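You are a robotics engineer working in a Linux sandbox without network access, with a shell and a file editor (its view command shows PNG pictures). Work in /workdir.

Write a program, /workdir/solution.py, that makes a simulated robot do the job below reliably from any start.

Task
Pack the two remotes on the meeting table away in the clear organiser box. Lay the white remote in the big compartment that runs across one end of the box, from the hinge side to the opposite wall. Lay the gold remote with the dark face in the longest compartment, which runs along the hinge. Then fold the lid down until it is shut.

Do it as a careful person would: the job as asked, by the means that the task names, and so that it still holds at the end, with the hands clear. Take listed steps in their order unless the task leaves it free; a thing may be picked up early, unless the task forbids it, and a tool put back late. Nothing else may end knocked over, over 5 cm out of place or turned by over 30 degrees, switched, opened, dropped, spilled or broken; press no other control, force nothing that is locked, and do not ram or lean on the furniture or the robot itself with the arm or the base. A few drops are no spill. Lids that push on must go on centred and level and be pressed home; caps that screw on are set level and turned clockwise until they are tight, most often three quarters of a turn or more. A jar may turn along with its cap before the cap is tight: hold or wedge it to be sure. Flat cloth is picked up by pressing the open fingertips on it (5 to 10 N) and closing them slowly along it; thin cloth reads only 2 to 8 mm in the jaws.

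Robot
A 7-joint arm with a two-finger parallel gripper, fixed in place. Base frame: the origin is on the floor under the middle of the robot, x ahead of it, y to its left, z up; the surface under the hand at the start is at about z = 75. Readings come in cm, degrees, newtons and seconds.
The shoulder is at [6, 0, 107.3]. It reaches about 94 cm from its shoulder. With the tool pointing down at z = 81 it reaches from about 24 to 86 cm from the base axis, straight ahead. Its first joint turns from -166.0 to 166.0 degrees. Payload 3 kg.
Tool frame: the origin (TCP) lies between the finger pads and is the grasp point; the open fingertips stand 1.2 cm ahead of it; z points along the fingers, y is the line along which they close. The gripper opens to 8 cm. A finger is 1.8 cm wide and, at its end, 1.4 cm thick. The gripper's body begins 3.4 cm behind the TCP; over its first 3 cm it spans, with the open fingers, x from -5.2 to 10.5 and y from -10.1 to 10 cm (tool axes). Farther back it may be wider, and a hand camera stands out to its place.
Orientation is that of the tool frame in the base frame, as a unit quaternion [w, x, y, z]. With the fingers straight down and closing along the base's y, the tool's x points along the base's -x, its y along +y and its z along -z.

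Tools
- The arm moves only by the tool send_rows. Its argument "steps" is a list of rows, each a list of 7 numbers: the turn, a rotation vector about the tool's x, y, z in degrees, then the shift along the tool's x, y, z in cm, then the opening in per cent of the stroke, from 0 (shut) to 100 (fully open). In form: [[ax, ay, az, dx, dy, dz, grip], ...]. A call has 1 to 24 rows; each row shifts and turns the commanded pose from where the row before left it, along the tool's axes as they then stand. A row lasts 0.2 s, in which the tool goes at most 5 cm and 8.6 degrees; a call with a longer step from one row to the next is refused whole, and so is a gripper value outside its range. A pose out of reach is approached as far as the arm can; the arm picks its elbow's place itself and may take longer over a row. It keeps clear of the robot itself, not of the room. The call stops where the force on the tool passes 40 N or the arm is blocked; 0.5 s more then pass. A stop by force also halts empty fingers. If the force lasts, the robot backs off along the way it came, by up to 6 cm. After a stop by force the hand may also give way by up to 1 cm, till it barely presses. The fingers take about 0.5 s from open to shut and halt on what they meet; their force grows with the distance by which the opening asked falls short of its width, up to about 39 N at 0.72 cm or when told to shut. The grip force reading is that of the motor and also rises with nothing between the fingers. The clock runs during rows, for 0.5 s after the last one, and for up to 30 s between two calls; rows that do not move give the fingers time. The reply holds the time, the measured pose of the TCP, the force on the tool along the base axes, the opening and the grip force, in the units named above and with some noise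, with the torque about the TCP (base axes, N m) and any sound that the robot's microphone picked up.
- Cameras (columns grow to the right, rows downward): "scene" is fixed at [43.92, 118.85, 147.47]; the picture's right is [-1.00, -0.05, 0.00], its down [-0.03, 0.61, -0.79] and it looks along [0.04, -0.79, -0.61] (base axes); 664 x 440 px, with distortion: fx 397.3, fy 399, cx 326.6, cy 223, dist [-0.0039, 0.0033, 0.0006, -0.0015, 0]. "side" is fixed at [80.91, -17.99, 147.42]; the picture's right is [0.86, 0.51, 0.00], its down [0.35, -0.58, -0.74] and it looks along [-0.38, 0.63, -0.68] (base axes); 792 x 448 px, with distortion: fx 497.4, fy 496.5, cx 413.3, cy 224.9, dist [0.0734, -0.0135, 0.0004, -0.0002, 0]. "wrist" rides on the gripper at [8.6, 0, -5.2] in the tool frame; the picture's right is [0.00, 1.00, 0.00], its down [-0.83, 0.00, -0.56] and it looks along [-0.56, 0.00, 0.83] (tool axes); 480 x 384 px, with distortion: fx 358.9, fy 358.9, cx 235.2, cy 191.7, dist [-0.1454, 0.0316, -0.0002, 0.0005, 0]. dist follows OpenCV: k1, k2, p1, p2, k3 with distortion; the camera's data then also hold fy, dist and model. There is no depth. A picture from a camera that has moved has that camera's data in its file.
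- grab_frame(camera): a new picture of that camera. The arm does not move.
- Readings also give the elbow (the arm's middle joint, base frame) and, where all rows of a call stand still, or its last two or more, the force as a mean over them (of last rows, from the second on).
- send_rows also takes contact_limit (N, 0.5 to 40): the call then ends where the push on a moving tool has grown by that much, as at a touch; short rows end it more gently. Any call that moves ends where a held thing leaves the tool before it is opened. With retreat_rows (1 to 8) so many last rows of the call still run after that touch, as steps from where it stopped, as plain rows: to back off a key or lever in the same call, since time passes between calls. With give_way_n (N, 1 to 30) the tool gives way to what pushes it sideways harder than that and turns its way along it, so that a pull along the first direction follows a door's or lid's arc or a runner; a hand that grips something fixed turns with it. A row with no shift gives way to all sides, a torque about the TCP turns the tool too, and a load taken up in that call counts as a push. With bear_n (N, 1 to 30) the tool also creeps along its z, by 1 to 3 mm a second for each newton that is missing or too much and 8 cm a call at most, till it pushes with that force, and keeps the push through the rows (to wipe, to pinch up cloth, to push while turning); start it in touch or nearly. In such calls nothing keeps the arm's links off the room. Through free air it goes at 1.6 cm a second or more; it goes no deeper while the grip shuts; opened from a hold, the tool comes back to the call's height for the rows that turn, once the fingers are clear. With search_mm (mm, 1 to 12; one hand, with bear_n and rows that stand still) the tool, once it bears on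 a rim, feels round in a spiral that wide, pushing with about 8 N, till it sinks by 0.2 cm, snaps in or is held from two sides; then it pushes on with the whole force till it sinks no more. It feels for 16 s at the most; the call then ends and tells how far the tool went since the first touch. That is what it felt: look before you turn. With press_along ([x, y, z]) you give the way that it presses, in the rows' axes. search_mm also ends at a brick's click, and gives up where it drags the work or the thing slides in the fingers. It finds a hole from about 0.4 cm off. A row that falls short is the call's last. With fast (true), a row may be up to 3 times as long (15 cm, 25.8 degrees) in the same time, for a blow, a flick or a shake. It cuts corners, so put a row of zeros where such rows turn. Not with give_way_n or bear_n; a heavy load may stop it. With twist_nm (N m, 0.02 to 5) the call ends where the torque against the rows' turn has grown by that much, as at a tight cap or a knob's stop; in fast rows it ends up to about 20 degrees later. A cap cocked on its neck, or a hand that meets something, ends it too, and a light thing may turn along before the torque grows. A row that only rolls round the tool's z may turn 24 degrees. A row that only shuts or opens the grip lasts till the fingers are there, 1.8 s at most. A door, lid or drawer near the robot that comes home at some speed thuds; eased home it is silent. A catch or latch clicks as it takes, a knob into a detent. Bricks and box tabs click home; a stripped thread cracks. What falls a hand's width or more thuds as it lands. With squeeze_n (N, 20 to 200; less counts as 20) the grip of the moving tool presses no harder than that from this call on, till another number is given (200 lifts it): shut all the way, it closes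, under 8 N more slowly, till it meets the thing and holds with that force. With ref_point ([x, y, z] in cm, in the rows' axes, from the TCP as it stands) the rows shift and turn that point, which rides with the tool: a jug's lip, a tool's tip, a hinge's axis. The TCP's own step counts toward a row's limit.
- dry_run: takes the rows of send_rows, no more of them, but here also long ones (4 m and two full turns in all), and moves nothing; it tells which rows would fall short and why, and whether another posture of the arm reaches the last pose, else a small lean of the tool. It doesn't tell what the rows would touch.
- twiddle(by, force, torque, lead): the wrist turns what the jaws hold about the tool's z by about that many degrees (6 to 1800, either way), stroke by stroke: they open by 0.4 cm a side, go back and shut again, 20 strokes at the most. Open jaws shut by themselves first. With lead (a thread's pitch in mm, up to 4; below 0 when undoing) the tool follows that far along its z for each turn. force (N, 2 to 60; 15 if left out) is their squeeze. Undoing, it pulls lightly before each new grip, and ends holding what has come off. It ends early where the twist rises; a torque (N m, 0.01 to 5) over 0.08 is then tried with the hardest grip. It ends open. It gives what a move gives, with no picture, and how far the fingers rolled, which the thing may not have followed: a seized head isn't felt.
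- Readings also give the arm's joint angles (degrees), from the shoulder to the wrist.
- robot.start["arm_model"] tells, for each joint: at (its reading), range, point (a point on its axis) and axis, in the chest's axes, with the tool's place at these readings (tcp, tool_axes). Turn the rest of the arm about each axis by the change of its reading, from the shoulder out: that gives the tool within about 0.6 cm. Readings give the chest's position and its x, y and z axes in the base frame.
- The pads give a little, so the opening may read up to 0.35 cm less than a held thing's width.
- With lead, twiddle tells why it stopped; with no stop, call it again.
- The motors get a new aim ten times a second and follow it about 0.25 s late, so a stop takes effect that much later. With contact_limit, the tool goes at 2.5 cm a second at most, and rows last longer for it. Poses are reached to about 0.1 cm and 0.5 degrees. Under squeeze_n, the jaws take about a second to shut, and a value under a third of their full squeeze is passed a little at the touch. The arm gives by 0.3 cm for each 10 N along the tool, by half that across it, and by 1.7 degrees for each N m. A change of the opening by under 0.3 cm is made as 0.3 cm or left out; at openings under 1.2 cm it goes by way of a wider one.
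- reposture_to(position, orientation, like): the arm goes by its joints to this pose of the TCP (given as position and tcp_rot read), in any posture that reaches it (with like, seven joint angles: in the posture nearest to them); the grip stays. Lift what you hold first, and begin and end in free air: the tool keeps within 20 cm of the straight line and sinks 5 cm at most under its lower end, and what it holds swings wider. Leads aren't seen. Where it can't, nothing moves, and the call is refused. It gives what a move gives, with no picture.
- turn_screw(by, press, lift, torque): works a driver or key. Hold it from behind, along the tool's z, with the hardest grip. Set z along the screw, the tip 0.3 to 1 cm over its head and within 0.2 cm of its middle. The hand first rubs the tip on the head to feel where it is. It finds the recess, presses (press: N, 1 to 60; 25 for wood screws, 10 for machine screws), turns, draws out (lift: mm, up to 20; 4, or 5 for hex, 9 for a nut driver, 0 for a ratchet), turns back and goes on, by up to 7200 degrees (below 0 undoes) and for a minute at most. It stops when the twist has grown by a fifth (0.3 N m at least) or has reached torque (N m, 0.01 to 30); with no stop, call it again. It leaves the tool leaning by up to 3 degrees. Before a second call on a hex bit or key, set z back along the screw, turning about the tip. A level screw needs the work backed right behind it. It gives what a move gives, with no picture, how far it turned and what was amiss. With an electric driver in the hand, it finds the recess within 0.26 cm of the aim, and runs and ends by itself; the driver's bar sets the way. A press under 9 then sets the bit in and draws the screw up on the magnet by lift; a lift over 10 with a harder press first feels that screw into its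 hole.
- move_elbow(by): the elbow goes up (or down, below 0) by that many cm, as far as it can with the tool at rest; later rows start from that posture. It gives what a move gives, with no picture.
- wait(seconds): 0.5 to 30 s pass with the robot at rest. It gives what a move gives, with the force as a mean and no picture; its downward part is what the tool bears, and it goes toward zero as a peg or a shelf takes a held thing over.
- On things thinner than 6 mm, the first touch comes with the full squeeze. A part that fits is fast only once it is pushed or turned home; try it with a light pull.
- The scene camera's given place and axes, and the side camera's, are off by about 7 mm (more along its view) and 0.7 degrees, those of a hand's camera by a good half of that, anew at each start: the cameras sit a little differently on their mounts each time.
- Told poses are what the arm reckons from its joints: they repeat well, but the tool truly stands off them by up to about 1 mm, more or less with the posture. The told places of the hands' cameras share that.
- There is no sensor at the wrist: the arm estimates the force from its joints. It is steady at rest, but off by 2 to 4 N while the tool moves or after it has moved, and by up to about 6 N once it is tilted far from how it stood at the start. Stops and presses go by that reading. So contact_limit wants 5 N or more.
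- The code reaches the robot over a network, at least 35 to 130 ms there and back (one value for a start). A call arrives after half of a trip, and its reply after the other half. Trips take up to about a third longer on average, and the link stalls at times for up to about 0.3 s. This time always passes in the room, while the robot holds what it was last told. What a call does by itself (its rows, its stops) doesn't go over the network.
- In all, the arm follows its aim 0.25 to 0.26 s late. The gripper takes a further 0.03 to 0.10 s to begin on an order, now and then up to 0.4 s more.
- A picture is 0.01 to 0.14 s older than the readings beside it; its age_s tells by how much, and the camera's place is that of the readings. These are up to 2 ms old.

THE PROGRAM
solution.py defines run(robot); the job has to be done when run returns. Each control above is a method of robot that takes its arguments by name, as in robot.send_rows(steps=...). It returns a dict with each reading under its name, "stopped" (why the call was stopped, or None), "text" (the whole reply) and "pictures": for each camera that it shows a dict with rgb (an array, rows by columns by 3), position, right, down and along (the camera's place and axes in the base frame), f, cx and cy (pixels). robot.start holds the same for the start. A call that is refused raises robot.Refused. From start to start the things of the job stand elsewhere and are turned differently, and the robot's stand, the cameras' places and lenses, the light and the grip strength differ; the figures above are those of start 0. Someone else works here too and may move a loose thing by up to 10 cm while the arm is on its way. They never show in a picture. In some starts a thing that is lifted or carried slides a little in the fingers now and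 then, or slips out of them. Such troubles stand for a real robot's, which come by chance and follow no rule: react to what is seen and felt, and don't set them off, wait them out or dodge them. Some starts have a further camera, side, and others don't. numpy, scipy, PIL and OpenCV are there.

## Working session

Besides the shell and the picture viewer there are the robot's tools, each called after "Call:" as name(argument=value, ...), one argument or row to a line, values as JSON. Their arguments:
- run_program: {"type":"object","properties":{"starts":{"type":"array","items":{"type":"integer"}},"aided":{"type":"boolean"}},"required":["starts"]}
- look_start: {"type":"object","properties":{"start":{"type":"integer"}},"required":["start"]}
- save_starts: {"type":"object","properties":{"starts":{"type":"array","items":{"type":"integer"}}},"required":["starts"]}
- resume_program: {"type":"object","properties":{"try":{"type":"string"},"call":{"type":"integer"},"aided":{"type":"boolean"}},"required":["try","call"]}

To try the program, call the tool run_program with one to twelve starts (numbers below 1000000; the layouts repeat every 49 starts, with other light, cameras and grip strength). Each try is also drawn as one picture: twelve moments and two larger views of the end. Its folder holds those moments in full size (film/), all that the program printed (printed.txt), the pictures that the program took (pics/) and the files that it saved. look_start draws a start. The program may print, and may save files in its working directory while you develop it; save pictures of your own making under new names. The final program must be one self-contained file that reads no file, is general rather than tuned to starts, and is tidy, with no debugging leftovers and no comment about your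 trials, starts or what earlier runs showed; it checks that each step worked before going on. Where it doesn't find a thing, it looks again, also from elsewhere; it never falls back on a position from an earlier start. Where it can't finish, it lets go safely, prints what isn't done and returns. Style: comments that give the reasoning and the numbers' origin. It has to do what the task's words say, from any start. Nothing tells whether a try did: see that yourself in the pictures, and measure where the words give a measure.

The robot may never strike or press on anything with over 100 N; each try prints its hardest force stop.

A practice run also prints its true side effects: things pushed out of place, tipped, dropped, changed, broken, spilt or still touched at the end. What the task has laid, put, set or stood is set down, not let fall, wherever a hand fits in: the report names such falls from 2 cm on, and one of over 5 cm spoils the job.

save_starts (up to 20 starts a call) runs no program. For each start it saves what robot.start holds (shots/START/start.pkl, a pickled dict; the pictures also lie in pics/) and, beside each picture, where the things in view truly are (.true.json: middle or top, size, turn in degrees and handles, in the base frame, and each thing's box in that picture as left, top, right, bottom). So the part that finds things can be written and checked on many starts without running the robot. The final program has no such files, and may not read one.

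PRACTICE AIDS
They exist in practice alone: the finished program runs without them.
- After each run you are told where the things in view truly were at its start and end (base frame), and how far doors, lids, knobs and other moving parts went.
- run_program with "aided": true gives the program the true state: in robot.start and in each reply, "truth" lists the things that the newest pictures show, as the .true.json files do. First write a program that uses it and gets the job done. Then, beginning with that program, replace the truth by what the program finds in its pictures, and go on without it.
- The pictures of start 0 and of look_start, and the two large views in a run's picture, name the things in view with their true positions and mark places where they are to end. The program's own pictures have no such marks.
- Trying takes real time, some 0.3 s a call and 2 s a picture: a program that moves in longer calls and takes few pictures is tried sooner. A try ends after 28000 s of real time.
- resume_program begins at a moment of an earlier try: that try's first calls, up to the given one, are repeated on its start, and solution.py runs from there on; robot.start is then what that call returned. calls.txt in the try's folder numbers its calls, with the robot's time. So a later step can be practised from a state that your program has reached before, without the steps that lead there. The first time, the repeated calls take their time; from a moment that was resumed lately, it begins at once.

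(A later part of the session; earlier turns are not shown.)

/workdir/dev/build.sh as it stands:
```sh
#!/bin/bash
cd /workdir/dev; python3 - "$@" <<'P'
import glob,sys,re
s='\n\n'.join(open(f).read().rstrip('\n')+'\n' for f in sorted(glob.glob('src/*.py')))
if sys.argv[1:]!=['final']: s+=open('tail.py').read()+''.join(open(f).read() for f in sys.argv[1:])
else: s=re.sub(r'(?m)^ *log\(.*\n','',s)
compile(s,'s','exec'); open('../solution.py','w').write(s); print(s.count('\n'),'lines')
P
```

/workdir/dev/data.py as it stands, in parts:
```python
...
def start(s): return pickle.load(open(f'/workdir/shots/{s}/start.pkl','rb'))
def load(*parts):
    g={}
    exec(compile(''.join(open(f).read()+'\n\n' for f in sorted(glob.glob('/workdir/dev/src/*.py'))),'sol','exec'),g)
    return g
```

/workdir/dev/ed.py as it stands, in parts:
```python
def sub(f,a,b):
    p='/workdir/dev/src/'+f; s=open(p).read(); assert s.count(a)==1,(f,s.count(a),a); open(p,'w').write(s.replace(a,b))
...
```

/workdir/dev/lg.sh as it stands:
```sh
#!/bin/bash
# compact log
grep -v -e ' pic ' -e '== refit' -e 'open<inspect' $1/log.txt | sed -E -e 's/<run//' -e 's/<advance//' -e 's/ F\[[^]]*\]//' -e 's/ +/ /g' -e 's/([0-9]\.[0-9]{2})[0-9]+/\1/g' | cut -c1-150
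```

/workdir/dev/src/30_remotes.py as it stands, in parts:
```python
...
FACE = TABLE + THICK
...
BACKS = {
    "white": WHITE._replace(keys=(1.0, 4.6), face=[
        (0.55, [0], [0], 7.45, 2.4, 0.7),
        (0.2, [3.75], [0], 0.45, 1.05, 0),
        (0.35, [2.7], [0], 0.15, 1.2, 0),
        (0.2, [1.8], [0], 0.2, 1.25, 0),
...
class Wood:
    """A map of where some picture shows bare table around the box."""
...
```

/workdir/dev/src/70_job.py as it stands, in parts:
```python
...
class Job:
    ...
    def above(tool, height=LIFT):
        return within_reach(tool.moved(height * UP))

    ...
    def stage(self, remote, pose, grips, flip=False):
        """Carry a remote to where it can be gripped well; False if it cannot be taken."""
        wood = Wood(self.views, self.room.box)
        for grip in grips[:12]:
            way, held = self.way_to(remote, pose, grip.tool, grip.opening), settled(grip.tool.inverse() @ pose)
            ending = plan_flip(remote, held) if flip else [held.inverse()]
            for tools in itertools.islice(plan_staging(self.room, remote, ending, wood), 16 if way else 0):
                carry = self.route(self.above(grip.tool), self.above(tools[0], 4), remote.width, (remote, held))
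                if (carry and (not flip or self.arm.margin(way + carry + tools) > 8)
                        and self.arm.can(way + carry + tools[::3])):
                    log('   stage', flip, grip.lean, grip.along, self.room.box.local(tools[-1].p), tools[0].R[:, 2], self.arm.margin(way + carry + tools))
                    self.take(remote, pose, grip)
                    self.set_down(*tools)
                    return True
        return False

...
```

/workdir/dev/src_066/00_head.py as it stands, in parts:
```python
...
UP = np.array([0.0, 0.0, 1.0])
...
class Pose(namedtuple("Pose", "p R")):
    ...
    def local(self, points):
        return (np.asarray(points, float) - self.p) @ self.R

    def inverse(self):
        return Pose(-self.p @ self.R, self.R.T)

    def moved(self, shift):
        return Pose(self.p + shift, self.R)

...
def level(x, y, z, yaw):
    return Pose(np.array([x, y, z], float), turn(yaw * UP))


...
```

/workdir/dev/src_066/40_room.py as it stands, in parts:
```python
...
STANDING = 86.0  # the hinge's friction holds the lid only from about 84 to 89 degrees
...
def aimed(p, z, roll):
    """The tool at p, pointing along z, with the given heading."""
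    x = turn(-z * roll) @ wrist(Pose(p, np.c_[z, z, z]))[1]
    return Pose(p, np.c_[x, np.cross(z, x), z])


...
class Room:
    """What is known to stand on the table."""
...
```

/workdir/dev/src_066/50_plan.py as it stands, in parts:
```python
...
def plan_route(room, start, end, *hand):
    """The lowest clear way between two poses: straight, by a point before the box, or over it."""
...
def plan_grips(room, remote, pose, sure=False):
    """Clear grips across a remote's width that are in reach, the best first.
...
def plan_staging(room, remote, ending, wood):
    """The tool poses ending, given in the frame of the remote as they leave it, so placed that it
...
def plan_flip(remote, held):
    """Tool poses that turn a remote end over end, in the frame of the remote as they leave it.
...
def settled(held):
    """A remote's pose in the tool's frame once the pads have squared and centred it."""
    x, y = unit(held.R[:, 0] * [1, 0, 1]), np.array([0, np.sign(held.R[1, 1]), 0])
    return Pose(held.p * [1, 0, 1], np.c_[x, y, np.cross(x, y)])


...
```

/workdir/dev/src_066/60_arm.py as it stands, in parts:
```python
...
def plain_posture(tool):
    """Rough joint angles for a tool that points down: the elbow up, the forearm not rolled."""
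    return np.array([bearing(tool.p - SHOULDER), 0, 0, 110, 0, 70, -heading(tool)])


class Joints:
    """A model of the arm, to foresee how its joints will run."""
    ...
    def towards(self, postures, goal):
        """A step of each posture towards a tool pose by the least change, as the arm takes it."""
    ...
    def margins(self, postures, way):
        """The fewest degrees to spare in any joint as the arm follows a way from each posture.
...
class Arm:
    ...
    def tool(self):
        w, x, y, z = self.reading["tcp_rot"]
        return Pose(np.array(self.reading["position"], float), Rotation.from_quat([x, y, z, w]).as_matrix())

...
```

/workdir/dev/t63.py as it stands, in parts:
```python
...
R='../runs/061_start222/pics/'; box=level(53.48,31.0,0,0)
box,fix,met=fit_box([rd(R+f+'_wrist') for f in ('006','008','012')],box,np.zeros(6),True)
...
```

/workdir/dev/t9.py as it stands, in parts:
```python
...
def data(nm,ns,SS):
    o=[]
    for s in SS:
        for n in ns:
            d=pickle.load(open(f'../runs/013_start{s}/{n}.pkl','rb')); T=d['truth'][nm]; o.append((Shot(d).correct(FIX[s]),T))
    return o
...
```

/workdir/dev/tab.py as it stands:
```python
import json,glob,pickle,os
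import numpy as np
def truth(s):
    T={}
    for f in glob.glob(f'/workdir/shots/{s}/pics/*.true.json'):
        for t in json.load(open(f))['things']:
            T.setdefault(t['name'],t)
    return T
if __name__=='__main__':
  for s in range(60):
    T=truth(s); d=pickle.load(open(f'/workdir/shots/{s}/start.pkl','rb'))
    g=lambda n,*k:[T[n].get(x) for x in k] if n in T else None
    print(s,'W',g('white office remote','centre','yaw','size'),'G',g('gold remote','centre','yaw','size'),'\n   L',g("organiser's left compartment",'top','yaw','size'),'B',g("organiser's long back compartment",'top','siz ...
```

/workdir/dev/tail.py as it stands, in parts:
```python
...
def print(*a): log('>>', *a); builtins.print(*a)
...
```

```bash
cd /workdir/dev && cat t71.py; cat src/50_plan.py
```

```text
import data,numpy as np,time,pickle
g=data.load(); g['log']=lambda *a:None; globals().update(g)
np.set_printoptions(precision=2,suppress=True,linewidth=200)
J=Joints(data.start(0)); box=level(58.45,36,0,0)
class W:
    def doubt(s,p): return float((box.local(p)[...,0]<-27).mean())
back=BACKS['white']
for u,v,yaw in ((-1.27,26.62,0),(-1.27,26.62,180),(-14.9,15.15,-88),(-14.9,15.15,92),(-5.9,26.8,0),(-5.9,26.8,180)):
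    room=Room(box,STANDING); pose=box@level(u,v,FACE,yaw); room.remotes={'white':pose,'gold':box@level(-22.2,-17.6,FACE,94)}
    G=[x for x in plan_grips(room,back,pose) if x.bite>1.1 and x.along==-1 and x.lean>=20 and not x.blind]; G.sort(key=lambda x:-x.lean); out=[]
    home=aimed(np.array([45,30,107.]),-UP,0); q=plain_posture(home)[None].astype(float)
    for _ in range(20): q=J.towards(q,home)
    for grip in G[:12:3]:
        held=settled(grip.tool.inverse()@pose); ending=plan_flip(back,held); ms=[]
        way=plan_route(room,home,grip.tool.moved(-9*grip.tool.R[:,2]),grip.opening)
        if not way: out.append((grip.lean,'noway')); continue
        way+=[grip.tool]; m0=J.margins(q,[home]+way)[0]
        for tools in itertools.islice(plan_staging(room,back,ending,W()),16):
            carry=plan_route(room,Job.above(grip.tool),Job.above(tools[0],4),back.width,back,held)
            ms.append(round(J.margins(q,[home]+way+carry+tools)[0]) if carry else None)
        out.append((int(grip.lean),round(m0),ms))
    print((u,v,yaw),len(G),out,flush=True)
# ---------------------------------------------------------------- plans

SAFE = 0.3  # least gap: the box is known to about 0.15, the tool to 0.1
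RELEASE = 0.5  # how much wider than a remote the fingers open inside the box
HIGH = 107.0  # a TCP height that passes over the standing lid, whose latch is at 102
ALOFT = 115.0  # high enough for a move by the joints, which may sag 5 cm
LIFT = 6.5  # takes a remote from the table to 1 above the box's rim
ROOMY = 1.2  # a gap that allows for cut corners in quick moves
FORK_GAP = 5.2  # keeps the upper finger 0.5 over the shut lid while the lower one is under its lip

Grip = namedtuple("Grip", "tool opening along bite blind lean")
# How the hand takes the lid: the greatest lean, the lip's v, and the camera's side.  The more
# the finger leans the less the lip slides off it, but beyond 55 the housing meets the table.
Hold = namedtuple("Hold", "lean v side")
HOLDS = [Hold(*hold) for hold in itertools.product((54, 48, 42), (LIP_V, -LIP_V), (-1, 1))]


def blend(a, b, t):
    """A pose between two others; the hand rolls the way that its last joint allows."""
    roll = heading(a) + t * (heading(b) - heading(a))
    return aimed(a.p + t * (b.p - a.p), unit(a.R[:, 2] + t * (b.R[:, 2] - a.R[:, 2])), roll)


def fill(poses, step, swing):
    """The way through poses in steps of at most that length and about that turn."""
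    way = []
    for a, b in zip(poses, poses[1:]):
        least = max(a.apart(b)[0] / step, abs(heading(b) - heading(a)) / swing, 1)
        for count in np.ceil(least * 1.3 ** np.arange(18)).astype(int):
            part = [blend(a, b, (i + 1) / count) for i in range(count)]
            if max(last.apart(pose)[1] for last, pose in zip([a] + part, part)) < 1.2 * swing:
                break
        way += part
    return way


def plan_escape(room, tool, opening, remote=None, held=None):
    """A pose with room around it, reached by a short straight move that comes no nearer to anything."""
    now = room.clearance(stack([tool]), opening, remote, held)[0]
    if now >= ROOMY:
        return tool

    def cost(end):
        steps = Pose(np.linspace(tool.p, end.p, 13)[1:], np.tile(tool.R, (12, 1, 1)))
        gaps = room.clearance(steps, opening, remote, held)
        return 10 * max(now - gaps.min(), 0) - min(gaps[-1], ROOMY) + 0.03 * tool.apart(end)[0]

    shifts = grid([-6, -3, -0.6, 0, 3], [-3, 0, 3], [0, 1, 3, 7]) @ room.box.R.T
    return min((within_reach(tool.moved(shift)) for shift in shifts), key=cost)


def plan_route(room, start, end, *hand):
    """The lowest clear way between two poses: straight, by a point before the box, or over it."""
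    def at_least(tool, z):
        return within_reach(tool.moved(UP * (z - tool.p[2]))) if tool.p[2] < z - 0.1 else tool

    if np.all(np.less(start.apart(end), (3, 15))):
        gaps = room.clearance(stack([start] + fill([start, end], 0.3, 2)), *hand)
        if gaps.min() > min(gaps[0], gaps[-1], 1.0) - 0.1:
            return [end]
    first, last = plan_escape(room, start, *hand), plan_escape(room, end, *hand)
    least = min(1.0, room.clearance(stack([first, last]), *hand).min() - 0.1)
    low, high = sorted([first.p[2], last.p[2]])
    for z in sorted({max(z, low) for z in (low, low + 2, low + 4, high, 90, 96, HIGH, HIGH + 6)}):
        a, b = at_least(first, z), at_least(last, z)
        middle = blend(a, b, 0.5)
        vias = [room.box([u, v, middle.p[2]]) for u, v in ((-10, 12), (-6, -4), (-18, 0), (-8, 27), (-20, 22))]
        vias.sort(key=lambda p: np.linalg.norm(p - middle.p))
        for via in [[]] + [[aimed(p, middle.R[:, 2], heading(middle))] for p in vias]:
            steps = stack(fill([first, a, *via, b, last], 0.7, 4))
            if (overreach(steps).max() < max(overreach(start), 0) + 0.3
                    and room.clearance(steps, *hand).min() >= least):
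                way = [start, first, a, *via, b, last, end]
                return [pose for before, pose in zip(way, way[1:]) if pose is not before]
    return None


def plan_grips(room, remote, pose, sure=False):
    """Clear grips across a remote's width that are in reach, the best first.

    A grip near an end leaves the other end free to go into the box first.  Pitching the
    tool gains reach; a slight roll or a shallow bite lifts the hand over the box's rim.
    With sure, only plain deep grips count, and only with room to spare.
    """
    end = remote.length / 2 - 1.25  # the pads just fit between here and the rounded corners
    choices = ([-1, 1], [0, -10, 10, -20, 20], [0], [1.6]) if sure else (
        [-1, -0.75, -0.5, 0, 0.5, 0.75, 1], [0, -10, 10, -20, 20, -28, 28, -35, 35],
        [0, -3, 3, -6, 6, -9, 9], [1.6, 1.35, 1.15, 0.9, 0.7])
    along, pitch, roll, depth, flip = grid(*choices, [0, 180]).T
    R = tilted(0, pitch, roll) @ tilted(flip, 0, 0) @ DOWN
    tips = (grid([-0.9, 0.9], [-remote.width / 2, remote.width / 2], [1.2]) @ np.swapaxes(R, 1, 2))[..., 2]
    p = np.c_[along * end - 0.6 * R[:, 0, 2], 0 * along, -depth - tips.min(axis=1)]
    bite = depth - remote.width * np.abs(R[:, 2, 1])  # of the higher finger
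    tools = pose @ Pose(p, R)
    blind = R[:, 0, 0] * along > 0  # the camera looks at the short end and misses a slide
    cost = (3 * (1.6 - bite) + 1 - np.abs(along) + 0.02 * np.abs(pitch) + 0.03 * np.abs(roll) + 1.5 * blind
            + 0.2 * np.maximum(overreach(tools) + 3, 0) + 0.002 * np.abs(heading(tools) - 45))
    usable = (overreach(tools) < -1.5) & ~blind if sure else (overreach(tools) < 0) & (bite > 0.45)
    usable = np.flatnonzero(usable & (stretch(tools.moved(LIFT * UP)) > 22.5))  # it must lift straight up
    housing = Pose(p, R).only(usable)(HOUSING)
    usable = usable[beyond(outline(remote, housing), housing[..., 2]).min(axis=1, initial=9) > 0.5]
    found = []
    for play, risk in ((2.0, 0), (1.1, 0.3), (RELEASE + 0.1, 1.0))[:1 if sure else 3]:
        if usable.size:
            clear = room.clearance(tools.only(usable), remote.width + play, remote) >= (1.0 if sure else 0.25)
            found += [(cost[i] + risk, Grip(tools.only(i), remote.width + play, along[i], bite[i], blind[i],
                                            pitch[i] * np.sign(along[i]))) for i in usable[clear]]
            usable = usable[~clear]
    return [grip for _, grip in sorted(found, key=lambda entry: entry[0])]


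def touches(spots):
    """Tool poses that set the shut fingertips down on some spots, and for each a cost: flat tips hold best."""
    spot, yaw, pitch, roll = grid(range(len(spots)), range(0, 360, 15), range(-40, 41, 10), range(-30, 31, 10)).T
    R = tilted(yaw, pitch, roll) @ DOWN
    hand = np.r_[finger_points(0), HOUSING] @ np.swapaxes(R, 1, 2)
    touching = hand[..., 2:] < hand[..., 2:].min(axis=1, keepdims=True) + 0.05
    p = spots[spot.astype(int)] - (hand * touching).sum(axis=1) / touching.sum(axis=1)
    return Pose(p, R), 0.03 * np.abs(pitch) + 0.06 * np.abs(roll)


def plan_presses(room, remote, pose):
    """Touches on a remote's display or logo, clear of its keys, and their costs."""
    tools, cost = touches(np.outer([-1, 1], [remote.length / 2 - 1.3, 0, 0]))
    hand, tools = tools(np.r_[finger_points(0), HOUSING]), pose @ tools
    first, last = remote.keys
    keys = outside(hand - [(first + last) / 2, 0, 0], ((last - first) / 2, remote.width / 2), 0)
    usable = np.flatnonzero((beyond(keys, hand[..., 2] - 0.1).min(axis=1) > 0.5) & (overreach(tools) < 0))
    usable = usable[room.clearance(tools.only(usable), 0, remote) > SAFE]
    return tools.only(usable), cost[usable]


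def plan_topple(room, remote, pose):
    """Touches on the upper edge of a remote that stands in its compartment, each with the stroke
    that tips it towards the middle.  It falls by itself once that edge has gone 1.7 and sunk 0.2."""
    middle = pose([0, 0, -THICK / 2])
    inward = pose.R[:, 2] * np.sign((room.box(BAYS[remote.name][0]) - middle) @ pose.R[:, 2])
    tools, cost = touches(middle + remote.width / 2 * UP + np.outer([0.2, 0.5], inward))
    stroke = 2.5 * inward - 0.2 * UP
    gaps = np.min([room.clearance(tools.moved(part * stroke), 0, remote) for part in (0, 0.5, 1)], axis=0)
    for i in np.argsort(0.1 * cost - np.minimum(gaps, 0.7)):
        if gaps[i] > 0.1 and overreach(tools.only(i)) < 0:  # by the hinge wall there is no more room than that
            yield tools.only(i), stroke


def plan_slide(room, remote, pose, wood):
    """A press and a short straight drag over bare table that bring a remote to where it
    has a sure grip."""
    presses, cost = plan_presses(room, remote, pose)
    body = pose(remote_points(remote))
    least = min(room.gap(body, remote).min() - 0.1, 1.0)
    options = []
    for shift in grid(range(-26, 27, 2), range(-26, 27, 2), [0]):
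        length = np.linalg.norm(shift)
        swept = body + np.linspace(0, 1, int(length / 1.5) + 2)[:, None, None] * shift
        if 0 < length < 27 and room.gap(swept, remote).min() > least:
            new = swept[outline(remote, pose.local(swept)) > 2]
            options.append((length + (150 * wood.doubt(new) if new.size else 0), length, shift))
    for _, length, shift in sorted(options, key=lambda option: option[0]):
        if not plan_grips(room, remote, pose.moved(shift), sure=True):
            continue
        # Pulled by its leading end a remote follows; pushed, it may swing round.
        rank = cost - unit((presses.p - pose.p) * [1, 1, 0]) @ shift / length
        usable = np.argsort(rank)
        for part in np.linspace(1, 0, int(length / 2) + 2):
            tools = presses.only(usable).moved(part * shift)
            if usable.size:
                usable = usable[(overreach(tools) < 0) & (room.clearance(tools, 0, remote) > SAFE)]
        for i in usable[:4]:
            yield presses.only(i), shift


def plan_staging(room, remote, ending, wood):
    """The tool poses ending, given in the frame of the remote as they leave it, so placed that it
    lies on bare table near its compartment and has a sure grip while the lid stands."""
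    u, v, yaw = grid(range(-24, 13, 3), range(-24, 43, 3), range(0, 360, 30)).T
    places = room.box @ Pose(np.c_[u, v, 0 * u + FACE], tilted(yaw, 0, 0))
    trail = 1 + 0.5 * (len(ending) > 1)  # one that is turned over trails along the table
    bodies = places(remote_points(remote) * [trail, 1, 1])
    apart = np.minimum(room.gap(bodies, remote), outside(room.box.local(bodies) - BOX_MIDDLE, BOX_HALF, 2))
    reach = np.max([overreach(places @ tool) for tool in ending], axis=0)
    cost = np.linalg.norm(np.c_[u, v] - BAYS[remote.name][0][:2], axis=1)
    for i in sorted(np.flatnonzero((reach < -2) & (apart.min(axis=1) > 2)),
                    key=lambda i: cost[i] + 150 * wood.doubt(bodies[i])):
        tools = [places.only(i) @ tool for tool in ending]
        if (room.clearance(stack(tools), remote.width + 2, remote).min() > SAFE
                and plan_grips(room.with_lid(STANDING), remote, places.only(i), sure=True)):
            yield tools


def plan_flip(remote, held):
    """Tool poses that turn a remote end over end, in the frame of the remote as they leave it.

    It hangs just past upright, its free end on the table.  The hand sinks and draws away a third
    faster than it tips, so that it trails, cannot jam, and turns between the pads until it lies.
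    The hand straightens meanwhile, to keep the camera off the table.
    """
    down_it = held.R[:, 0] * np.sign(held.R[0, 0])
    length = held.p @ down_it + remote.length / 2
    tip = np.radians(np.linspace(6, 84, 14))
    height = np.maximum(length * np.cos(tip), 1.7)  # the fingertips reach 1.35 under the TCP
    lean = np.minimum(96 - np.degrees(np.arcsin(down_it[2])), np.interp(height, [1.7, 10.5], [10, 76]))
    x = length * (1 - 1.3 * (1 - np.sin(tip))) - remote.length / 2
    return [Pose(np.array([x, 0, z - THICK]), tilted(0, lean, 0) @ DOWN) for x, z, lean in zip(x, height, lean)]


def settled(held):
    """A remote's pose in the tool's frame once the pads have squared and centred it."""
    x, y = unit(held.R[:, 0] * [1, 0, 1]), np.array([0, np.sign(held.R[1, 1]), 0])
    return Pose(held.p * [1, 0, 1], np.c_[x, y, np.cross(x, y)])


def fall(pose):
    """How far a remote's middle sinks from this pose until it lies on the box's floor."""
    return pose.p[..., 2] - (pose.R[..., 2, 2] + 1) * THICK / 2 - FLOOR


def plan_layings(room, remote, held):
    """The lowest laying of a held remote into its compartment either way round, as (fall, tool pose).

    The fingers' roots barely fit between the walls, and the hand is too wide to stand
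    upright beside the lid.  So the remote goes in aslant, its free end on the floor.
    """
    bay, body = Bay(room, remote), remote_points(remote)
    direction = BAYS[remote.name][2]
    slack = bay.half - np.roll([remote.length / 2 + 1.2, remote.width / 2], direction // 90)

    def judge(x, way):
        u, v, yaw, slope, roll = x
        R = tilted(direction + way + yaw, slope, roll)
        z = FLOOR + 0.1 - (body @ np.swapaxes(R, 1, 2))[..., 2].min(axis=1)
        laid = room.box @ Pose(bay.middle + np.c_[u, v, z], R)
        tools = laid @ held.inverse()
        gap = np.minimum(bay.clearance(tools, remote.width + RELEASE), bay.gap(laid(body)).min(axis=1) - 0.3)
        return fall(laid), np.maximum(SAFE - gap, overreach(tools) + 0.5), tools

    def cost(x, way):
        height, lack, _ = judge(x, way)
        return height + 0.02 * np.abs(x[2]) + 0.02 * np.abs(x[4]) + 20 * np.maximum(lack, 0)

    found = []
    for way in (0, 180):
        x = differential_evolution(cost, [(-s, s) for s in slack] + [(-12, 12), (-36, 36), (-38, 38)], (way,),
                                   maxiter=80, tol=0.005, seed=0, polish=False, vectorized=True,
                                   updating="deferred").x
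        height, lack, tools = judge(x[:, None], way)
        if lack[0] < 0.03 and height[0] < 4.3:
            found.append((height[0], Pose(tools.p[0], tools.R[0])))
    return found


def fork(box, angle, hold, deep, back=0.0):
    """The tool with the lid's front edge between its open fingers and a lip on the lower one.

    The lip is a ledge 0.5 wide on the lid's wall.  With deep 0 the fingertip just reaches that
    wall; more goes further in along the fingers.  back takes the lower finger off the lip.
    """
    R = box.R @ tilted(0, -min(hold.lean, 96 - angle), 0) @ tilted(90 * hold.side, 0, 0) @ DOWN
    lip = lid_frame(box, angle)([-LIP, hold.v, 0.15])
    return Pose(lip + R @ [0, (FORK_GAP / 2 - back) * hold.side, deep - 0.62], R)


def plan_swing(box, hold, down):
    """The way from above the standing lid to before the shut one, or the reverse.

    The lid clings to the pad and the box slides very easily, so the finger keeps to the lip's
    circle.  Going down it starts deep, for the upper finger to tip the lid by its top face.
    Going up it keeps off the lid's wall, which would tip the box, and allows for the 0.4 by
    which the empty box creeps; it leaves along the fingers, so as not to drag the lid.
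    """
    angles = np.r_[-3, 0, 2, 5, np.linspace(8, STANDING + (-1.5 if down else 0.7), 14)]
    depths = np.interp(angles, *(([2, 8, 50, 73], [0.05, 0.6, 0.6, 1.6]) if down else ([45, 72], [0, -0.18])))
    arc = [fork(box, angle, hold, deep) for angle, deep in zip(angles, depths)]
    way = [arc[0].moved(box.R @ [-3, 0, 1.5]), arc[0].moved(box.R @ [-1.5, 0, 0]), *arc]
    if down:
        return [fork(box, STANDING, hold, deep, back=1.8) for deep in (-5, depths[-1])] + way[::-1]
    return way + [fork(box, angles[-1], hold, deep) for deep in (-1.5, -5)]


def plan_raise(box, side, skew):
    """The way on which one finger raises a fallen lid by its edge on one side until it stands.

    The finger goes under it 6.2 from the hinge: further out only its tip fits, and much nearer it
    would tip the box.  The skew keeps the other finger off the lid.  The hand leans more as soon as
    the table allows, so that the edge stays on the finger.  Near the top, where the lid hardly
    presses, the finger slides outwards; there its own error turns the lid least.  It goes on
    by 1, or 3.5 degrees, as the box creeps away from it and the edge rides on its thinner tip.
    """
    arc = []
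    for angle in np.linspace(FALLEN, STANDING - 3.5, 23):
        lean, radius = np.interp(angle, [150, 180, FALLEN], [70, 61, 52]), np.interp(angle, [92, 112], [17, 6.2])
        R = box.R @ tilted(side * (90 + skew), lean, 0) @ tilted(180, 0, 0) @ DOWN
        edge = lid_frame(box, angle)([-radius, side * 17.2, Room.lid_top])
        deep = np.interp(angle, [130, FALLEN], [1.0, 0.35])
        arc.append(Pose(edge - R @ [0.9, side * (FORK_GAP / 2 + 1.4), -deep], R))
    outward, backward = box.R @ [0, side, 0], box.R @ [1, 0, 0]
    return [arc[0].moved(2.5 * outward + 4 * UP), arc[0].moved(2.5 * outward), *arc,
            arc[-1].moved(backward + 0.5 * outward), arc[-1].moved(2 * backward + 4 * outward)]
```

```bash
cd /workdir/dev && cat src/60_arm.py; cat t63.py; cat x54.py
```

```text
# ---------------------------------------------------------------- the arm

def plain_posture(tool):
    """Rough joint angles for a tool that points down: the elbow up, the forearm not rolled."""
    return np.array([bearing(tool.p - SHOULDER), 0, 0, 110, 0, 70, -heading(tool)])


class Joints:
    """A model of the arm, to foresee how its joints will run."""

    def __init__(self, start):
        model = {name: np.array(value, float) for name, value in start["arm_model"].items()}
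        chest = Pose(np.array(start["chest position"], float), np.transpose(start["chest axes"]))
        self.at, self.range = model["at"], model["range"]
        self.points, self.axes = chest(model["point"]), unit(model["axis"]) @ chest.R.T
        self.tool = chest @ Pose(model["tcp"], model["tool_axes"].T)

    def towards(self, postures, goal):
        """A step of each posture towards a tool pose by the least change, as the arm takes it."""
        link, points, axes = level(0, 0, 0, 0), [], []
        for point, axis, change in zip(self.points, self.axes, (postures - self.at).T):
            R = turn(np.outer(change, axis))
            link = link @ Pose(point - R @ point, R)
            points.append(link([point])[:, 0])
            axes.append(link.R @ axis)
        tool = link @ self.tool
        motion = np.concatenate([np.cross(axes, tool.p - points) / 100, axes], axis=2).swapaxes(0, 1)
        miss = np.c_[(goal.p - tool.p) / 100, Rotation.from_matrix(goal.R @ tool.R.swapaxes(1, 2)).as_rotvec()]
        change = np.degrees(miss[:, None] @ np.linalg.pinv(motion))[:, 0]
        return postures + change / np.maximum(np.abs(change).max(axis=1, keepdims=True) / 15, 1)

    def margins(self, postures, way):
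        """The fewest degrees to spare in any joint as the arm follows a way from each posture.
        Racing joints, as by a straight wrist, count against it."""
        margins = np.full(len(postures), np.inf)
        for pose in fill(way, 1.5, 3):
            last, postures = postures, self.towards(self.towards(postures, pose), pose)
            spare = np.minimum(postures - self.range[:, 0], self.range[:, 1] - postures).min(axis=1)
            margins = np.minimum(margins, spare - np.abs(postures - last).max(axis=1))
        return margins

    def best_start(self, way):
        """The greatest margin along a way, and the posture to start it in."""
        postures = plain_posture(way[0]) + np.outer(range(-80, 81, 8), [-0.8, 0, 1, 0, 0, 0, 0])
        for _ in range(20):
            postures = self.towards(postures, way[0])
        margins = minimum_filter1d(self.margins(postures, way), 3)  # the arm only comes near a posture
        return margins.max(), postures[margins.argmax()]


class Arm:
    """Moves through poses given in the base frame."""

    def __init__(self, robot):
        self.robot = robot
        self.reading = robot.start
        self.joints = Joints(robot.start)
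        self.order = 100.0  # the opening last asked for, in per cent
        self.from_camera = Shot(robot.start["pictures"]["wrist"]).told.inverse() @ self.tool

    @property
    def tool(self):
        w, x, y, z = self.reading["tcp_rot"]
        return Pose(np.array(self.reading["position"], float), Rotation.from_quat([x, y, z, w]).as_matrix())

    @property
    def opening(self):
        return self.reading["grip_width"]

    @property
    def twisted(self):
        """Whether the upper arm or the forearm has rolled far from the plain posture."""
        angles = self.reading["joint angles"]
        return abs(angles[2]) > 28 or abs(angles[4]) > 90

    def rows(self, way):
        return [[*map(float, np.r_[turn_between(a.R, b.R), a.local(b.p)]), self.order]
                for a, b in zip([self.tool] + way, way)]

    def can(self, poses):
        """Whether the arm itself reaches all along the way through poses."""
        for step in (8, 12, 20, 40, 400):
            way = fill([self.tool] + poses, step, min(step * 4, 100))
            if len(way) <= 24:
                break
        try:
            return "would fall short" not in self.robot.dry_run(steps=self.rows(way[:24]))["text"]
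        except self.robot.Refused:
            return False

    def margin(self, poses):
        return self.joints.margins(np.array([self.reading["joint angles"]], float), [self.tool] + poses)[0]

    def send(self, rows, **options):
        """False if the rows ended at a touch that contact_limit was waiting for."""
        self.reading = self.robot.send_rows(steps=rows, **options)
        why = self.reading["stopped"]
        if why and "as much as was asked" not in why:
            raise Mishap(why)
        return not why

    def move(self, poses, step=3.0, exact=True, **options):
        """Go through poses in rows of step cm."""
        way = fill([self.tool] + poses, step, 6.0)
        for first in range(0, len(way), 22):
            part = way[first:first + 22]
            if not self.send(self.rows(fill([self.tool, part[0]], 4, 7)[:3] + part[1:]), **options):
                return
            miss, twist = self.tool.apart(part[-1])
            if exact and (miss > 1 or twist > 4):
                raise Mishap("the arm fell short of its way")

    def feel(self, pose, step=0.5):
        """Go slowly to a pose but stop at a touch; the distance left.

        The limit lies above the 4 N by which the force reading is off in motion.
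        """
        self.move([pose], step, exact=False, contact_limit=7)
        return self.tool.apart(pose)[0]

    def drag(self, shift):
        """Shift level while bearing down with 8 N, which the reading's error cannot undo."""
        count = int(np.ceil(np.linalg.norm(shift) / 0.6))
        rows = [[0, 0, 0, 0, 0, 0, self.order]] * 4 + self.rows([self.tool.moved(shift / count)]) * count
        for first in range(0, len(rows), 24):
            self.send(rows[first:first + 24], bear_n=8, press_along=list(map(float, -self.tool.R[2])))

    def reposture(self, tool, like):
        x, y, z, w = map(float, Rotation.from_matrix(tool.R).as_quat())
        self.reading = self.robot.reposture_to(position=list(map(float, tool.p)), orientation=[w, x, y, z],
                                               like=list(map(float, like)))

    def open(self, width, rows=1):
        self.order = float(np.clip(width / 8 * 100, 0, 100))
        self.send([[0, 0, 0, 0, 0, 0, self.order]] * rows)

    def shot(self, camera):
        return Shot(self.robot.grab_frame(camera=camera)["pictures"][camera])

    def tool_at(self, shot):
        """The tool's pose in a hand-camera picture; it may have crept since the last reading."""
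        return shot.told @ self.from_camera
import data,json,numpy as np,cv2,sys,time
g=data.load(); g['log']=print; globals().update(g)
np.set_printoptions(precision=2,suppress=True,linewidth=200)
def rd(f):
    d=json.load(open(f+'.json')); d['rgb']=cv2.imread(f+'.png')[...,::-1]; return Shot(d)
R='../runs/061_start222/pics/'; box=level(53.48,31.0,0,0)
box,fix,met=fit_box([rd(R+f+'_wrist') for f in ('006','008','012')],box,np.zeros(6),True)
bay=box@level(*BAYS['gold'][0],90)
print('truth back',bay.local([60.9,30.25,77.5]))
for f in ('166','171','174'):
    t=time.time(); print(f)
    print([(round(l,2),s is GOLD,bay.local(p.p)) for l,s,p in fit_standing([rd(R+f+'_wrist').correct(fix)],GOLD,bay)],time.time()-t)

_go = Job.go
_dropped = set(); SALT = 1
def go(self, end):
    if self.load and traceback.extract_stack()[-2].name == 'pack' and self.load[0].name not in _dropped:
        remote, held = self.load; _dropped.add(remote.name)
        rng = np.random.default_rng(int(abs(self.arm.robot.start['position'][1]) * 100) + len(_dropped) + 1000 * SALT)
        way = self.clear_way(end); pts = fill([self.arm.tool] + way, 2, 6)
        cand = [i for i, t in enumerate(pts) if outside(self.room.box.local((t @ held).p) - BOX_MIDDLE, BOX_HALF, 2) < 1]
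        i = rng.choice(cand[:-1] or cand)
        self.arm.move(pts[:i + 1], 3.0)
        log('DROP', remote.name, self.room.box.local((self.arm.tool @ held).p))
        try: self.arm.open(remote.width + 0.4, rows=3)
        except Mishap: pass
        raise Mishap('test drop')
    _go(self, end)
Job.go = go
```

```bash
cd /workdir/dev && export OMP_NUM_THREADS=1 OPENBLAS_NUM_THREADS=1 && cat data.py && python3 t63.py && cat > t72.py <<'E'
import data,numpy as np,time,pickle
g=data.load(); g['log']=lambda *a:None; globals().update(g)
np.set_printoptions(precision=2,suppress=True,linewidth=200)
J=Joints(data.start(0)); box=level(58.45,36,0,0)
class W:
    def doubt(s,p): return float((box.local(p)[...,0]<-27).mean())
back=BACKS['white']
for u,v,yaw in ((-1.27,26.62,0),(-1.27,26.62,180),(-14.9,15.15,-88),(-14.9,15.15,92),(-5.9,26.8,0),(-5.9,26.8,180)):
    room=Room(box,STANDING); pose=box@level(u,v,FACE,yaw); room.remotes={'white':pose,'gold':box@level(-22.2,-17.6,FACE,94)}
    G=[x for x in plan_grips(room,back,pose) if x.bite>1.1 and x.along==-1 and x.lean>=20 and not x.blind]; G.sort(key=lambda x:-x.lean); out=[]
    home=aimed(np.array([45,30,107.]),-UP,0); q=plain_posture(home)[None].astype(float)
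    for _ in range(20): q=J.towards(q,home)
    print((u,v,yaw),len(G))
    for grip in G[:12:6]:
        t=time.time()
        held=settled(grip.tool.inverse()@pose); ending=plan_flip(back,held); ms=[]
        way=plan_route(room,home,grip.tool.moved(-9*grip.tool.R[:,2]),grip.opening)
        if not way: out.append((grip.lean,'noway')); continue
        way+=[grip.tool]; m0=J.margins(q,[home]+way)[0]
        for tools in itertools.islice(plan_staging(room,back,ending,W()),80):
            carry=plan_route(room,Job.above(grip.tool),Job.above(tools[0],4),back.width,back,held)
            ms.append(round(J.margins(q,[home]+way+carry+tools)[0]) if carry else None)
        print('  ',int(grip.lean),round(m0),ms,round(time.time()-t),flush=True)
E
timeout 560 python3 t72.py
```

```text
import pickle,glob,numpy as np,json
from tab import truth
def boxtruth(T):
    L=np.array(T["organiser's left compartment"]['top']); K=np.array(T["organiser's long back compartment"]['top'])
    a=T["organiser's left compartment"]['yaw']+90; u=np.array([np.cos(np.radians(a)),np.sin(np.radians(a))]); v=np.array([-u[1],u[0]])
    c=(L[:2]-.25*u-11.7*v+K[:2]-4.75*u+5.2*v+np.array(T['organiser lid']['pivot'][:2])-10.35*u)/3
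    return c[0],c[1],a
def start(s): return pickle.load(open(f'/workdir/shots/{s}/start.pkl','rb'))
def load(*parts):
    g={}
    exec(compile(''.join(open(f).read()+'\n\n' for f in sorted(glob.glob('/workdir/dev/src/*.py'))),'sol','exec'),g)
    return g
truth back [ 4.33 -2.59 77.5 ]
166
     standing gold -3 0.14745522 [ 3.85  0.51 77.55] -180.4200818285556
     standing gold -3 0.21302336 [ 1.38  0.51 77.55] -0.8272795491610907
     standing sticker -3 0.79841983 [ 1.74 -2.64 77.55] -180.00926123887854
     standing sticker -3 -0.025964618 [-10.14  -8.96  77.55] -0.7075851508697752
     standing gold 0 0.30063838 [ 2.36  4.49 77.55] -179.46059905996174
     standing gold 0 0.31433624 [-5.34  4.47 77.55] -180.21581303072043
     standing sticker 0 0.520729 [11.21 -2.29 77.55] -177.08154528940912
     standing sticker 0 0.023113728 [ 5.8  -1.04 77.55] -178.71006637463816
     standing gold 3 0.3484658 [ 4.17  4.5  77.55] -0.18306483010405827
     standing gold 3 0.3579449 [ 3.85  4.5  77.55] -179.79867925870457
     standing sticker 3 0.12316656 [12.19  1.21 77.55] -184.88873261758164
     standing sticker 3 0.019099176 [ 5.79 -1.01 77.55] -176.4965126594791
[(np.float32(0.8), False, array([ 4.54, -2.64, 77.55]))] 11.055554866790771
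171
     standing gold -3 0.08161825 [ 2.31 -0.31 77.55] -180.36544627501456
     standing gold -3 0.20502996 [ 2.97 -0.29 77.55] -1.999922261733687
     standing sticker -3 0.8018849 [ 1.63 -2.66 77.55] -180.72899155178487
     standing sticker -3 0.09913826 [ 0.8  -6.79 77.55] -2.4748046603656064
     standing gold 0 0.12262118 [-10.1    0.26  77.55] -179.9489646594801
     standing gold 0 0.11163145 [-9.92 -0.1  77.55] -6.866558917310087
     standing sticker 0 0.03951204 [ 6.91 -1.52 77.55] -179.06381260073317
     standing sticker 0 0.4873662 [10.98 -2.33 77.55] -171.85683689692655
     standing gold 3 0.25157166 [-6.53  4.61 77.55] -179.95384416893677
     standing gold 3 0.27922904 [ 2.26  4.62 77.55] -179.71420783677175
     standing sticker 3 0.20741838 [13.28  2.13 77.55] -187.26645854013455
     standing sticker 3 0.07793468 [11.97  0.84 77.55] -172.777237649518
[(np.float32(0.8), False, array([ 4.43, -2.69, 77.55]))] 11.19206953048706
174
     standing gold -3 0.057220757 [-5.91 -2.87 77.55] -1.8202698299774056e-06
     standing gold -3 0.01782322 [-6.02 -2.84 77.55] -179.56651814763862
     standing sticker -3 0.495668 [-2.99 -4.32 77.55] 10.585492336486254
     standing sticker -3 0.34734946 [-3.34 -3.42 77.55] 2.1850620904208142
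     standing gold 0 -0.04490435 [11.16  0.05 77.55] -180.0
     standing gold 0 -0.033311963 [11.24  0.03 77.55] 0.00317071026638871
     standing sticker 0 0.22689259 [12.    0.13 77.55] -5.442102773397494
     standing sticker 0 0.17205316 [14.21  0.03 77.55] -179.80417059219033
     standing gold 3 -0.014048815 [11.25  2.91 77.55] 5.550038809972548
     standing gold 3 -0.08245921 [11.11  3.33 77.55] -180.00021941681632
     standing sticker 3 0.22366947 [12.06  3.02 77.55] 3.131790494356707
     standing sticker 3 0.22410089 [12.08  3.01 77.55] 3.0470598375539026
[] 11.200859069824219
(-1.27, 26.62, 0) 19
   35 38 [-8, -47, -10, -1, -3, -13, -83, -45, -6, -37, -25, -26, 2, -15, -48, -8, -15, -27, 0, -3, -6, -27, -33, -20, -10, -41, -15, 15, 0, -22, -3, -12, -8, 18, -13, 1, -7, -17, 10, -5, -23, -11, 17, -34, -40, -28, -2, 2, -7, -4, -3, -22, -4, -13, 12, -16, 3, 0, -14, -6, -10, 6, -8, 14, -5, -6, 9, 0, -4, 4, 7, -58, 31, -37, -35, -33, -36, -33, -38, -33] 36
   35 39 [-7, -68, -10, -1, -2, -12, -18, -47, -5, -36, -25, -25, 3, -14, -77, -8, -8, -26, 0, 2, -6, -28, -34, -21, -10, -22, -15, 15, 0, -21, -2, -7, -8, 18, -14, 0, -7, -17, 9, -5, -16, -10, 17, -35, -40, -29, -2, 3, -3, -4, -3, -23, -5, -12, 12, -16, 2, 0, -10, -6, -10, 6, -8, 14, -5, -4, 9, -1, -3, 4, 7, -59, 30, -37, -34, -32, -35, -32, -36, -32] 34
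(-1.27, 26.62, 180) 0
(-14.9, 15.15, -88) 21
(-14.9, 15.15, 92) 0
(-5.9, 26.8, 0) 27
   35 41 [-9, -44, -11, -1, -4, -13, -45, -43, -7, -25, -25, -25, 1, -15, -41, -9, -105, -26, -1, -23, -7, -37, -6, -29, -11, -45, -70, 15, 0, -34, -4, -95, -10, 17, -22, 0, -13, -47, 8, -6, -40, -13, 17, -3, -2, -36, -5, 1, -20, -5, -4, -29, -5, -16, 11, -22, 0, -1, -25, -8, -15, 5, -11, 14, -8, -12, 8, -2, -6, 2, 7, -58, 41, -34, -36, -33, -38, -32, -42, -31] 35
   35 41 [-8, -46, -11, 0, -3, -13, -81, -44, -6, -22, -23, -23, 2, -15, -45, -9, -108, -30, -1, -17, -7, -5, -2, -34, -11, -47, -70, 15, 0, -34, -3, -34, -10, 17, -27, -1, -18, -47, 8, -5, -44, -13, 17, -3, -2, -7, -9, 2, -17, -5, -4, -34, -6, -16, 11, -26, -2, 0, -23, -8, -20, 4, -10, 14, -10, -11, 8, -4, -6, 2, 6, -59, 39, -38, -35, -31, -36, -30, -39, -34] 30
(-5.9, 26.8, 180) 0
```

```bash
cd /workdir/dev && python3 - <<'E'
from ed import *
sub('70_job.py','''        wood = Wood(self.views, self.room.box)
        for grip in grips[:12]:
''','''        wood = Wood(self.views, self.room.box)
        tries = 64 if flip else 16  # few places leave the joints room for a flip
        for grip in grips[:12]:
''')
sub('70_job.py','wood), 16 if way else 0)','wood), tries if way else 0)')
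E
cat x51.py; ./dl.sh ../runs/068_start213 | cut -c1-200 | head -60; cat dl.sh
```

```text
def run(robot):
    spy = Spy(robot); pics = {}
    for cam in ('scene', 'side', 'wrist'):
        try: pics[cam] = spy.grab_frame(camera=cam)['pictures'][cam]
        except robot.Refused: pass
    spy.start = dict(robot.start, pictures=pics)
    _survey = Job.survey
    def first(self):
        if self.room is None:
            self.room = Room(spy.box(), STANDING); self.untwist()
        _survey(self)
    Job.survey = first
    _run(spy)
== ../runs/068_start213
 slide [ 5.82 -0.22 1.44] [-0.34 0. -0.94] [-9.98 4.04 0. ]
DROP white [-2.05 16.48 86.88]
 examine free white 0.89 (([-1.27, 26.62, 76.99]), ([0.02, 0.01, 1. ])) BACK
 stage False 10.0 1.0 [-15. 21.35 76.78] [ 0. -0.17 -0.98] 33.39
 examine free white 0.95 (([-14.9 , 15.15, 76.73]), ([0.01, 0.02, 1. ])) BACK
 stage False 0.0 1.0 [-12.25 27. 76.4 ] [ 0. 0. -1.] 36.74
>> Mishap: the held thing left the tool
 examine free white 0.94 (([-15.19, 16.1 , 76.72]), ([0.01, 0.02, 1. ])) BACK
 stage False 0.0 1.0 [-12.25 27. 76.4 ] [ 0. 0. -1.] 37.24
 examine free white 0.90 (([-5.89, 26.78, 77. ]), ([ 0.02, -0. , 1. ])) BACK
 stage False 0.0 1.0 [-15. 21.25 76.4 ] [ 0. 0. -1.] 36.74
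>> Mishap: the held thing left the tool
 examine free white 0.90 (([-6.16, 27.24, 76.96]), ([ 0.03, -0. , 1. ])) BACK
>> Mishap: the held thing left the tool
#!/bin/bash
for r in "$@"; do echo "== $r"; ./lg.sh $r | grep -E '^(DROP|>>| examine free| stage| slide| topple| lid seen (0|191))' | sed -E 's/array//g; s/stopped in row [0-9]+: //; s/; the commanded.*//' | grep -v 'test drop' | cut -c1-100 | uniq -c | sed -E 's/^ +1 //' | head -${N:-14}; done
```

```bash
cd /workdir/dev && ./build.sh x54.py; N=40 ./dl.sh ../runs/068_start223
```

```text
1856 lines
== ../runs/068_start223
DROP white [-0.2 11.67 87.83]
DROP gold [-0.45 -6.54 88.76]
 examine free gold 0.75 (([ 6.64, -7.96, 77.14]), ([-0.02, 0.12, 0.99])) BACK
 lid seen 0.0
```

Call:
run_program(
  starts=[213],
  aided=true,
)

```text
start 213: the program ran to its end; ended at 684 s after 262 calls; force stops 0; side effects: none; picture: runs/069_start213/film.png
truly, at the start (base frame, cm): white office remote middle [69.2, 58.8, 75.9], turned 76.0 degrees; organiser's left compartment top [58.7, 47.7, 75.2], turned -90.0 degrees; gold remote middle [36.2, 18.4, 75.9], turned 4.0 degrees; organiser's long back compartment top [63.2, 30.8, 75.2], turned -90.0 degrees; organiser lid middle [69.1, 36.0, 90.4], turned to 86.0 degrees (shut 0.0, open 191.0); organiser latch middle [67.0, 36.0, 101.0], turned to 26.0 degrees (shut 0.0, open 80.0); pen barrel middle [56.1, 10.9, 75.6], turned 176.0 degrees
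truly, at the end (base frame, cm): white office remote middle [58.7, 47.5, 76.1], turned 90.0 degrees; organiser's left compartment top [58.7, 47.7, 75.2], turned -90.0 degrees; gold remote middle [45.2, 49.6, 77.3], turned -158.0 degrees; organiser's long back compartment top [63.2, 30.8, 75.2], turned -90.0 degrees; organiser lid middle [69.1, 36.0, 90.4], turned to 86.0 degrees (shut 0.0, open 191.0); organiser latch middle [67.0, 36.0, 101.0], turned to 26.0 degrees (shut 0.0, open 80.0); organiser box middle [58.5, 36.0, 77.7], turned -90.0 degrees; minus key middle [57.5, 46.0, 77.1], slid to -0.0 (shut 0.0, open 0.1); swing key middle [60.5, 46.3, 77.1], slid to -0.0 (shut 0.0, open 0.1); mode key middle [59.1, 46.6, 77.1], slid to -0.0 (shut 0.0, open 0.1); eco key middle [61.5, 46.2, 77.1], slid to -0.0 (shut 0.0, open 0.1); timer key middle [62.6, 46.2, 77.1], slid to -0.0 (shut 0.0, open 0.1); power key middle [57.5, 47.6, 77.1], slid to -0.0 (shut 0.0, open 0.1); sleep key middle [60.5, 47.5, 77.1], slid to -0.0 (shut 0.0, open 0.1); quiet key middle [61.6, 47.5, 77.1], slid to -0.0 (shut 0.0, open 0.1); clean key middle [62.6, 47.5, 77.1], slid to -0.0 (shut 0.0, open 0.1)
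truly, parts that move: organiser lid turns from 0 (shut) to 191 (open) degrees: 86 at the start, 86 to 86 on the way, 86 at the end; organiser latch turns from 0 (shut) to 80 (open) degrees: 26 at the start, 26 to 26 on the way, 26 at the end; minus key slides from 0 (shut) to 1 (open) mm: -0 at the start, -0 to -0 on the way, -0 at the end; power key slides from 0 (shut) to 1 (open) mm: -0 at the start, -0 to -0 on the way, -0 at the end; mode key slides from 0 (shut) to 1 (open) mm: -0 at the start, -0 to -0 on the way, -0 at the end; plus key slides from 0 (shut) to 1 (open) mm: -0 at the start, -0 to -0 on the way, -0 at the end; fan key slides from 0 (shut) to 1 (open) mm: -0 at the start, -0 to -0 on the way, -0 at the end; swing key slides from 0 (shut) to 1 (open) mm: -0 at the start, -0 to -0 on the way, -0 at the end
Mishap: test drop
Mishap: stopped in row 18: the held thing left the tool; the commanded pose is now the measured one
Mishap: stopped in row 7: the held thing left the tool; the commanded pose is now the measured one
Giving up: the gold remote was not found
Not done: the gold remote is not in its compartment; the lid is not shut
```

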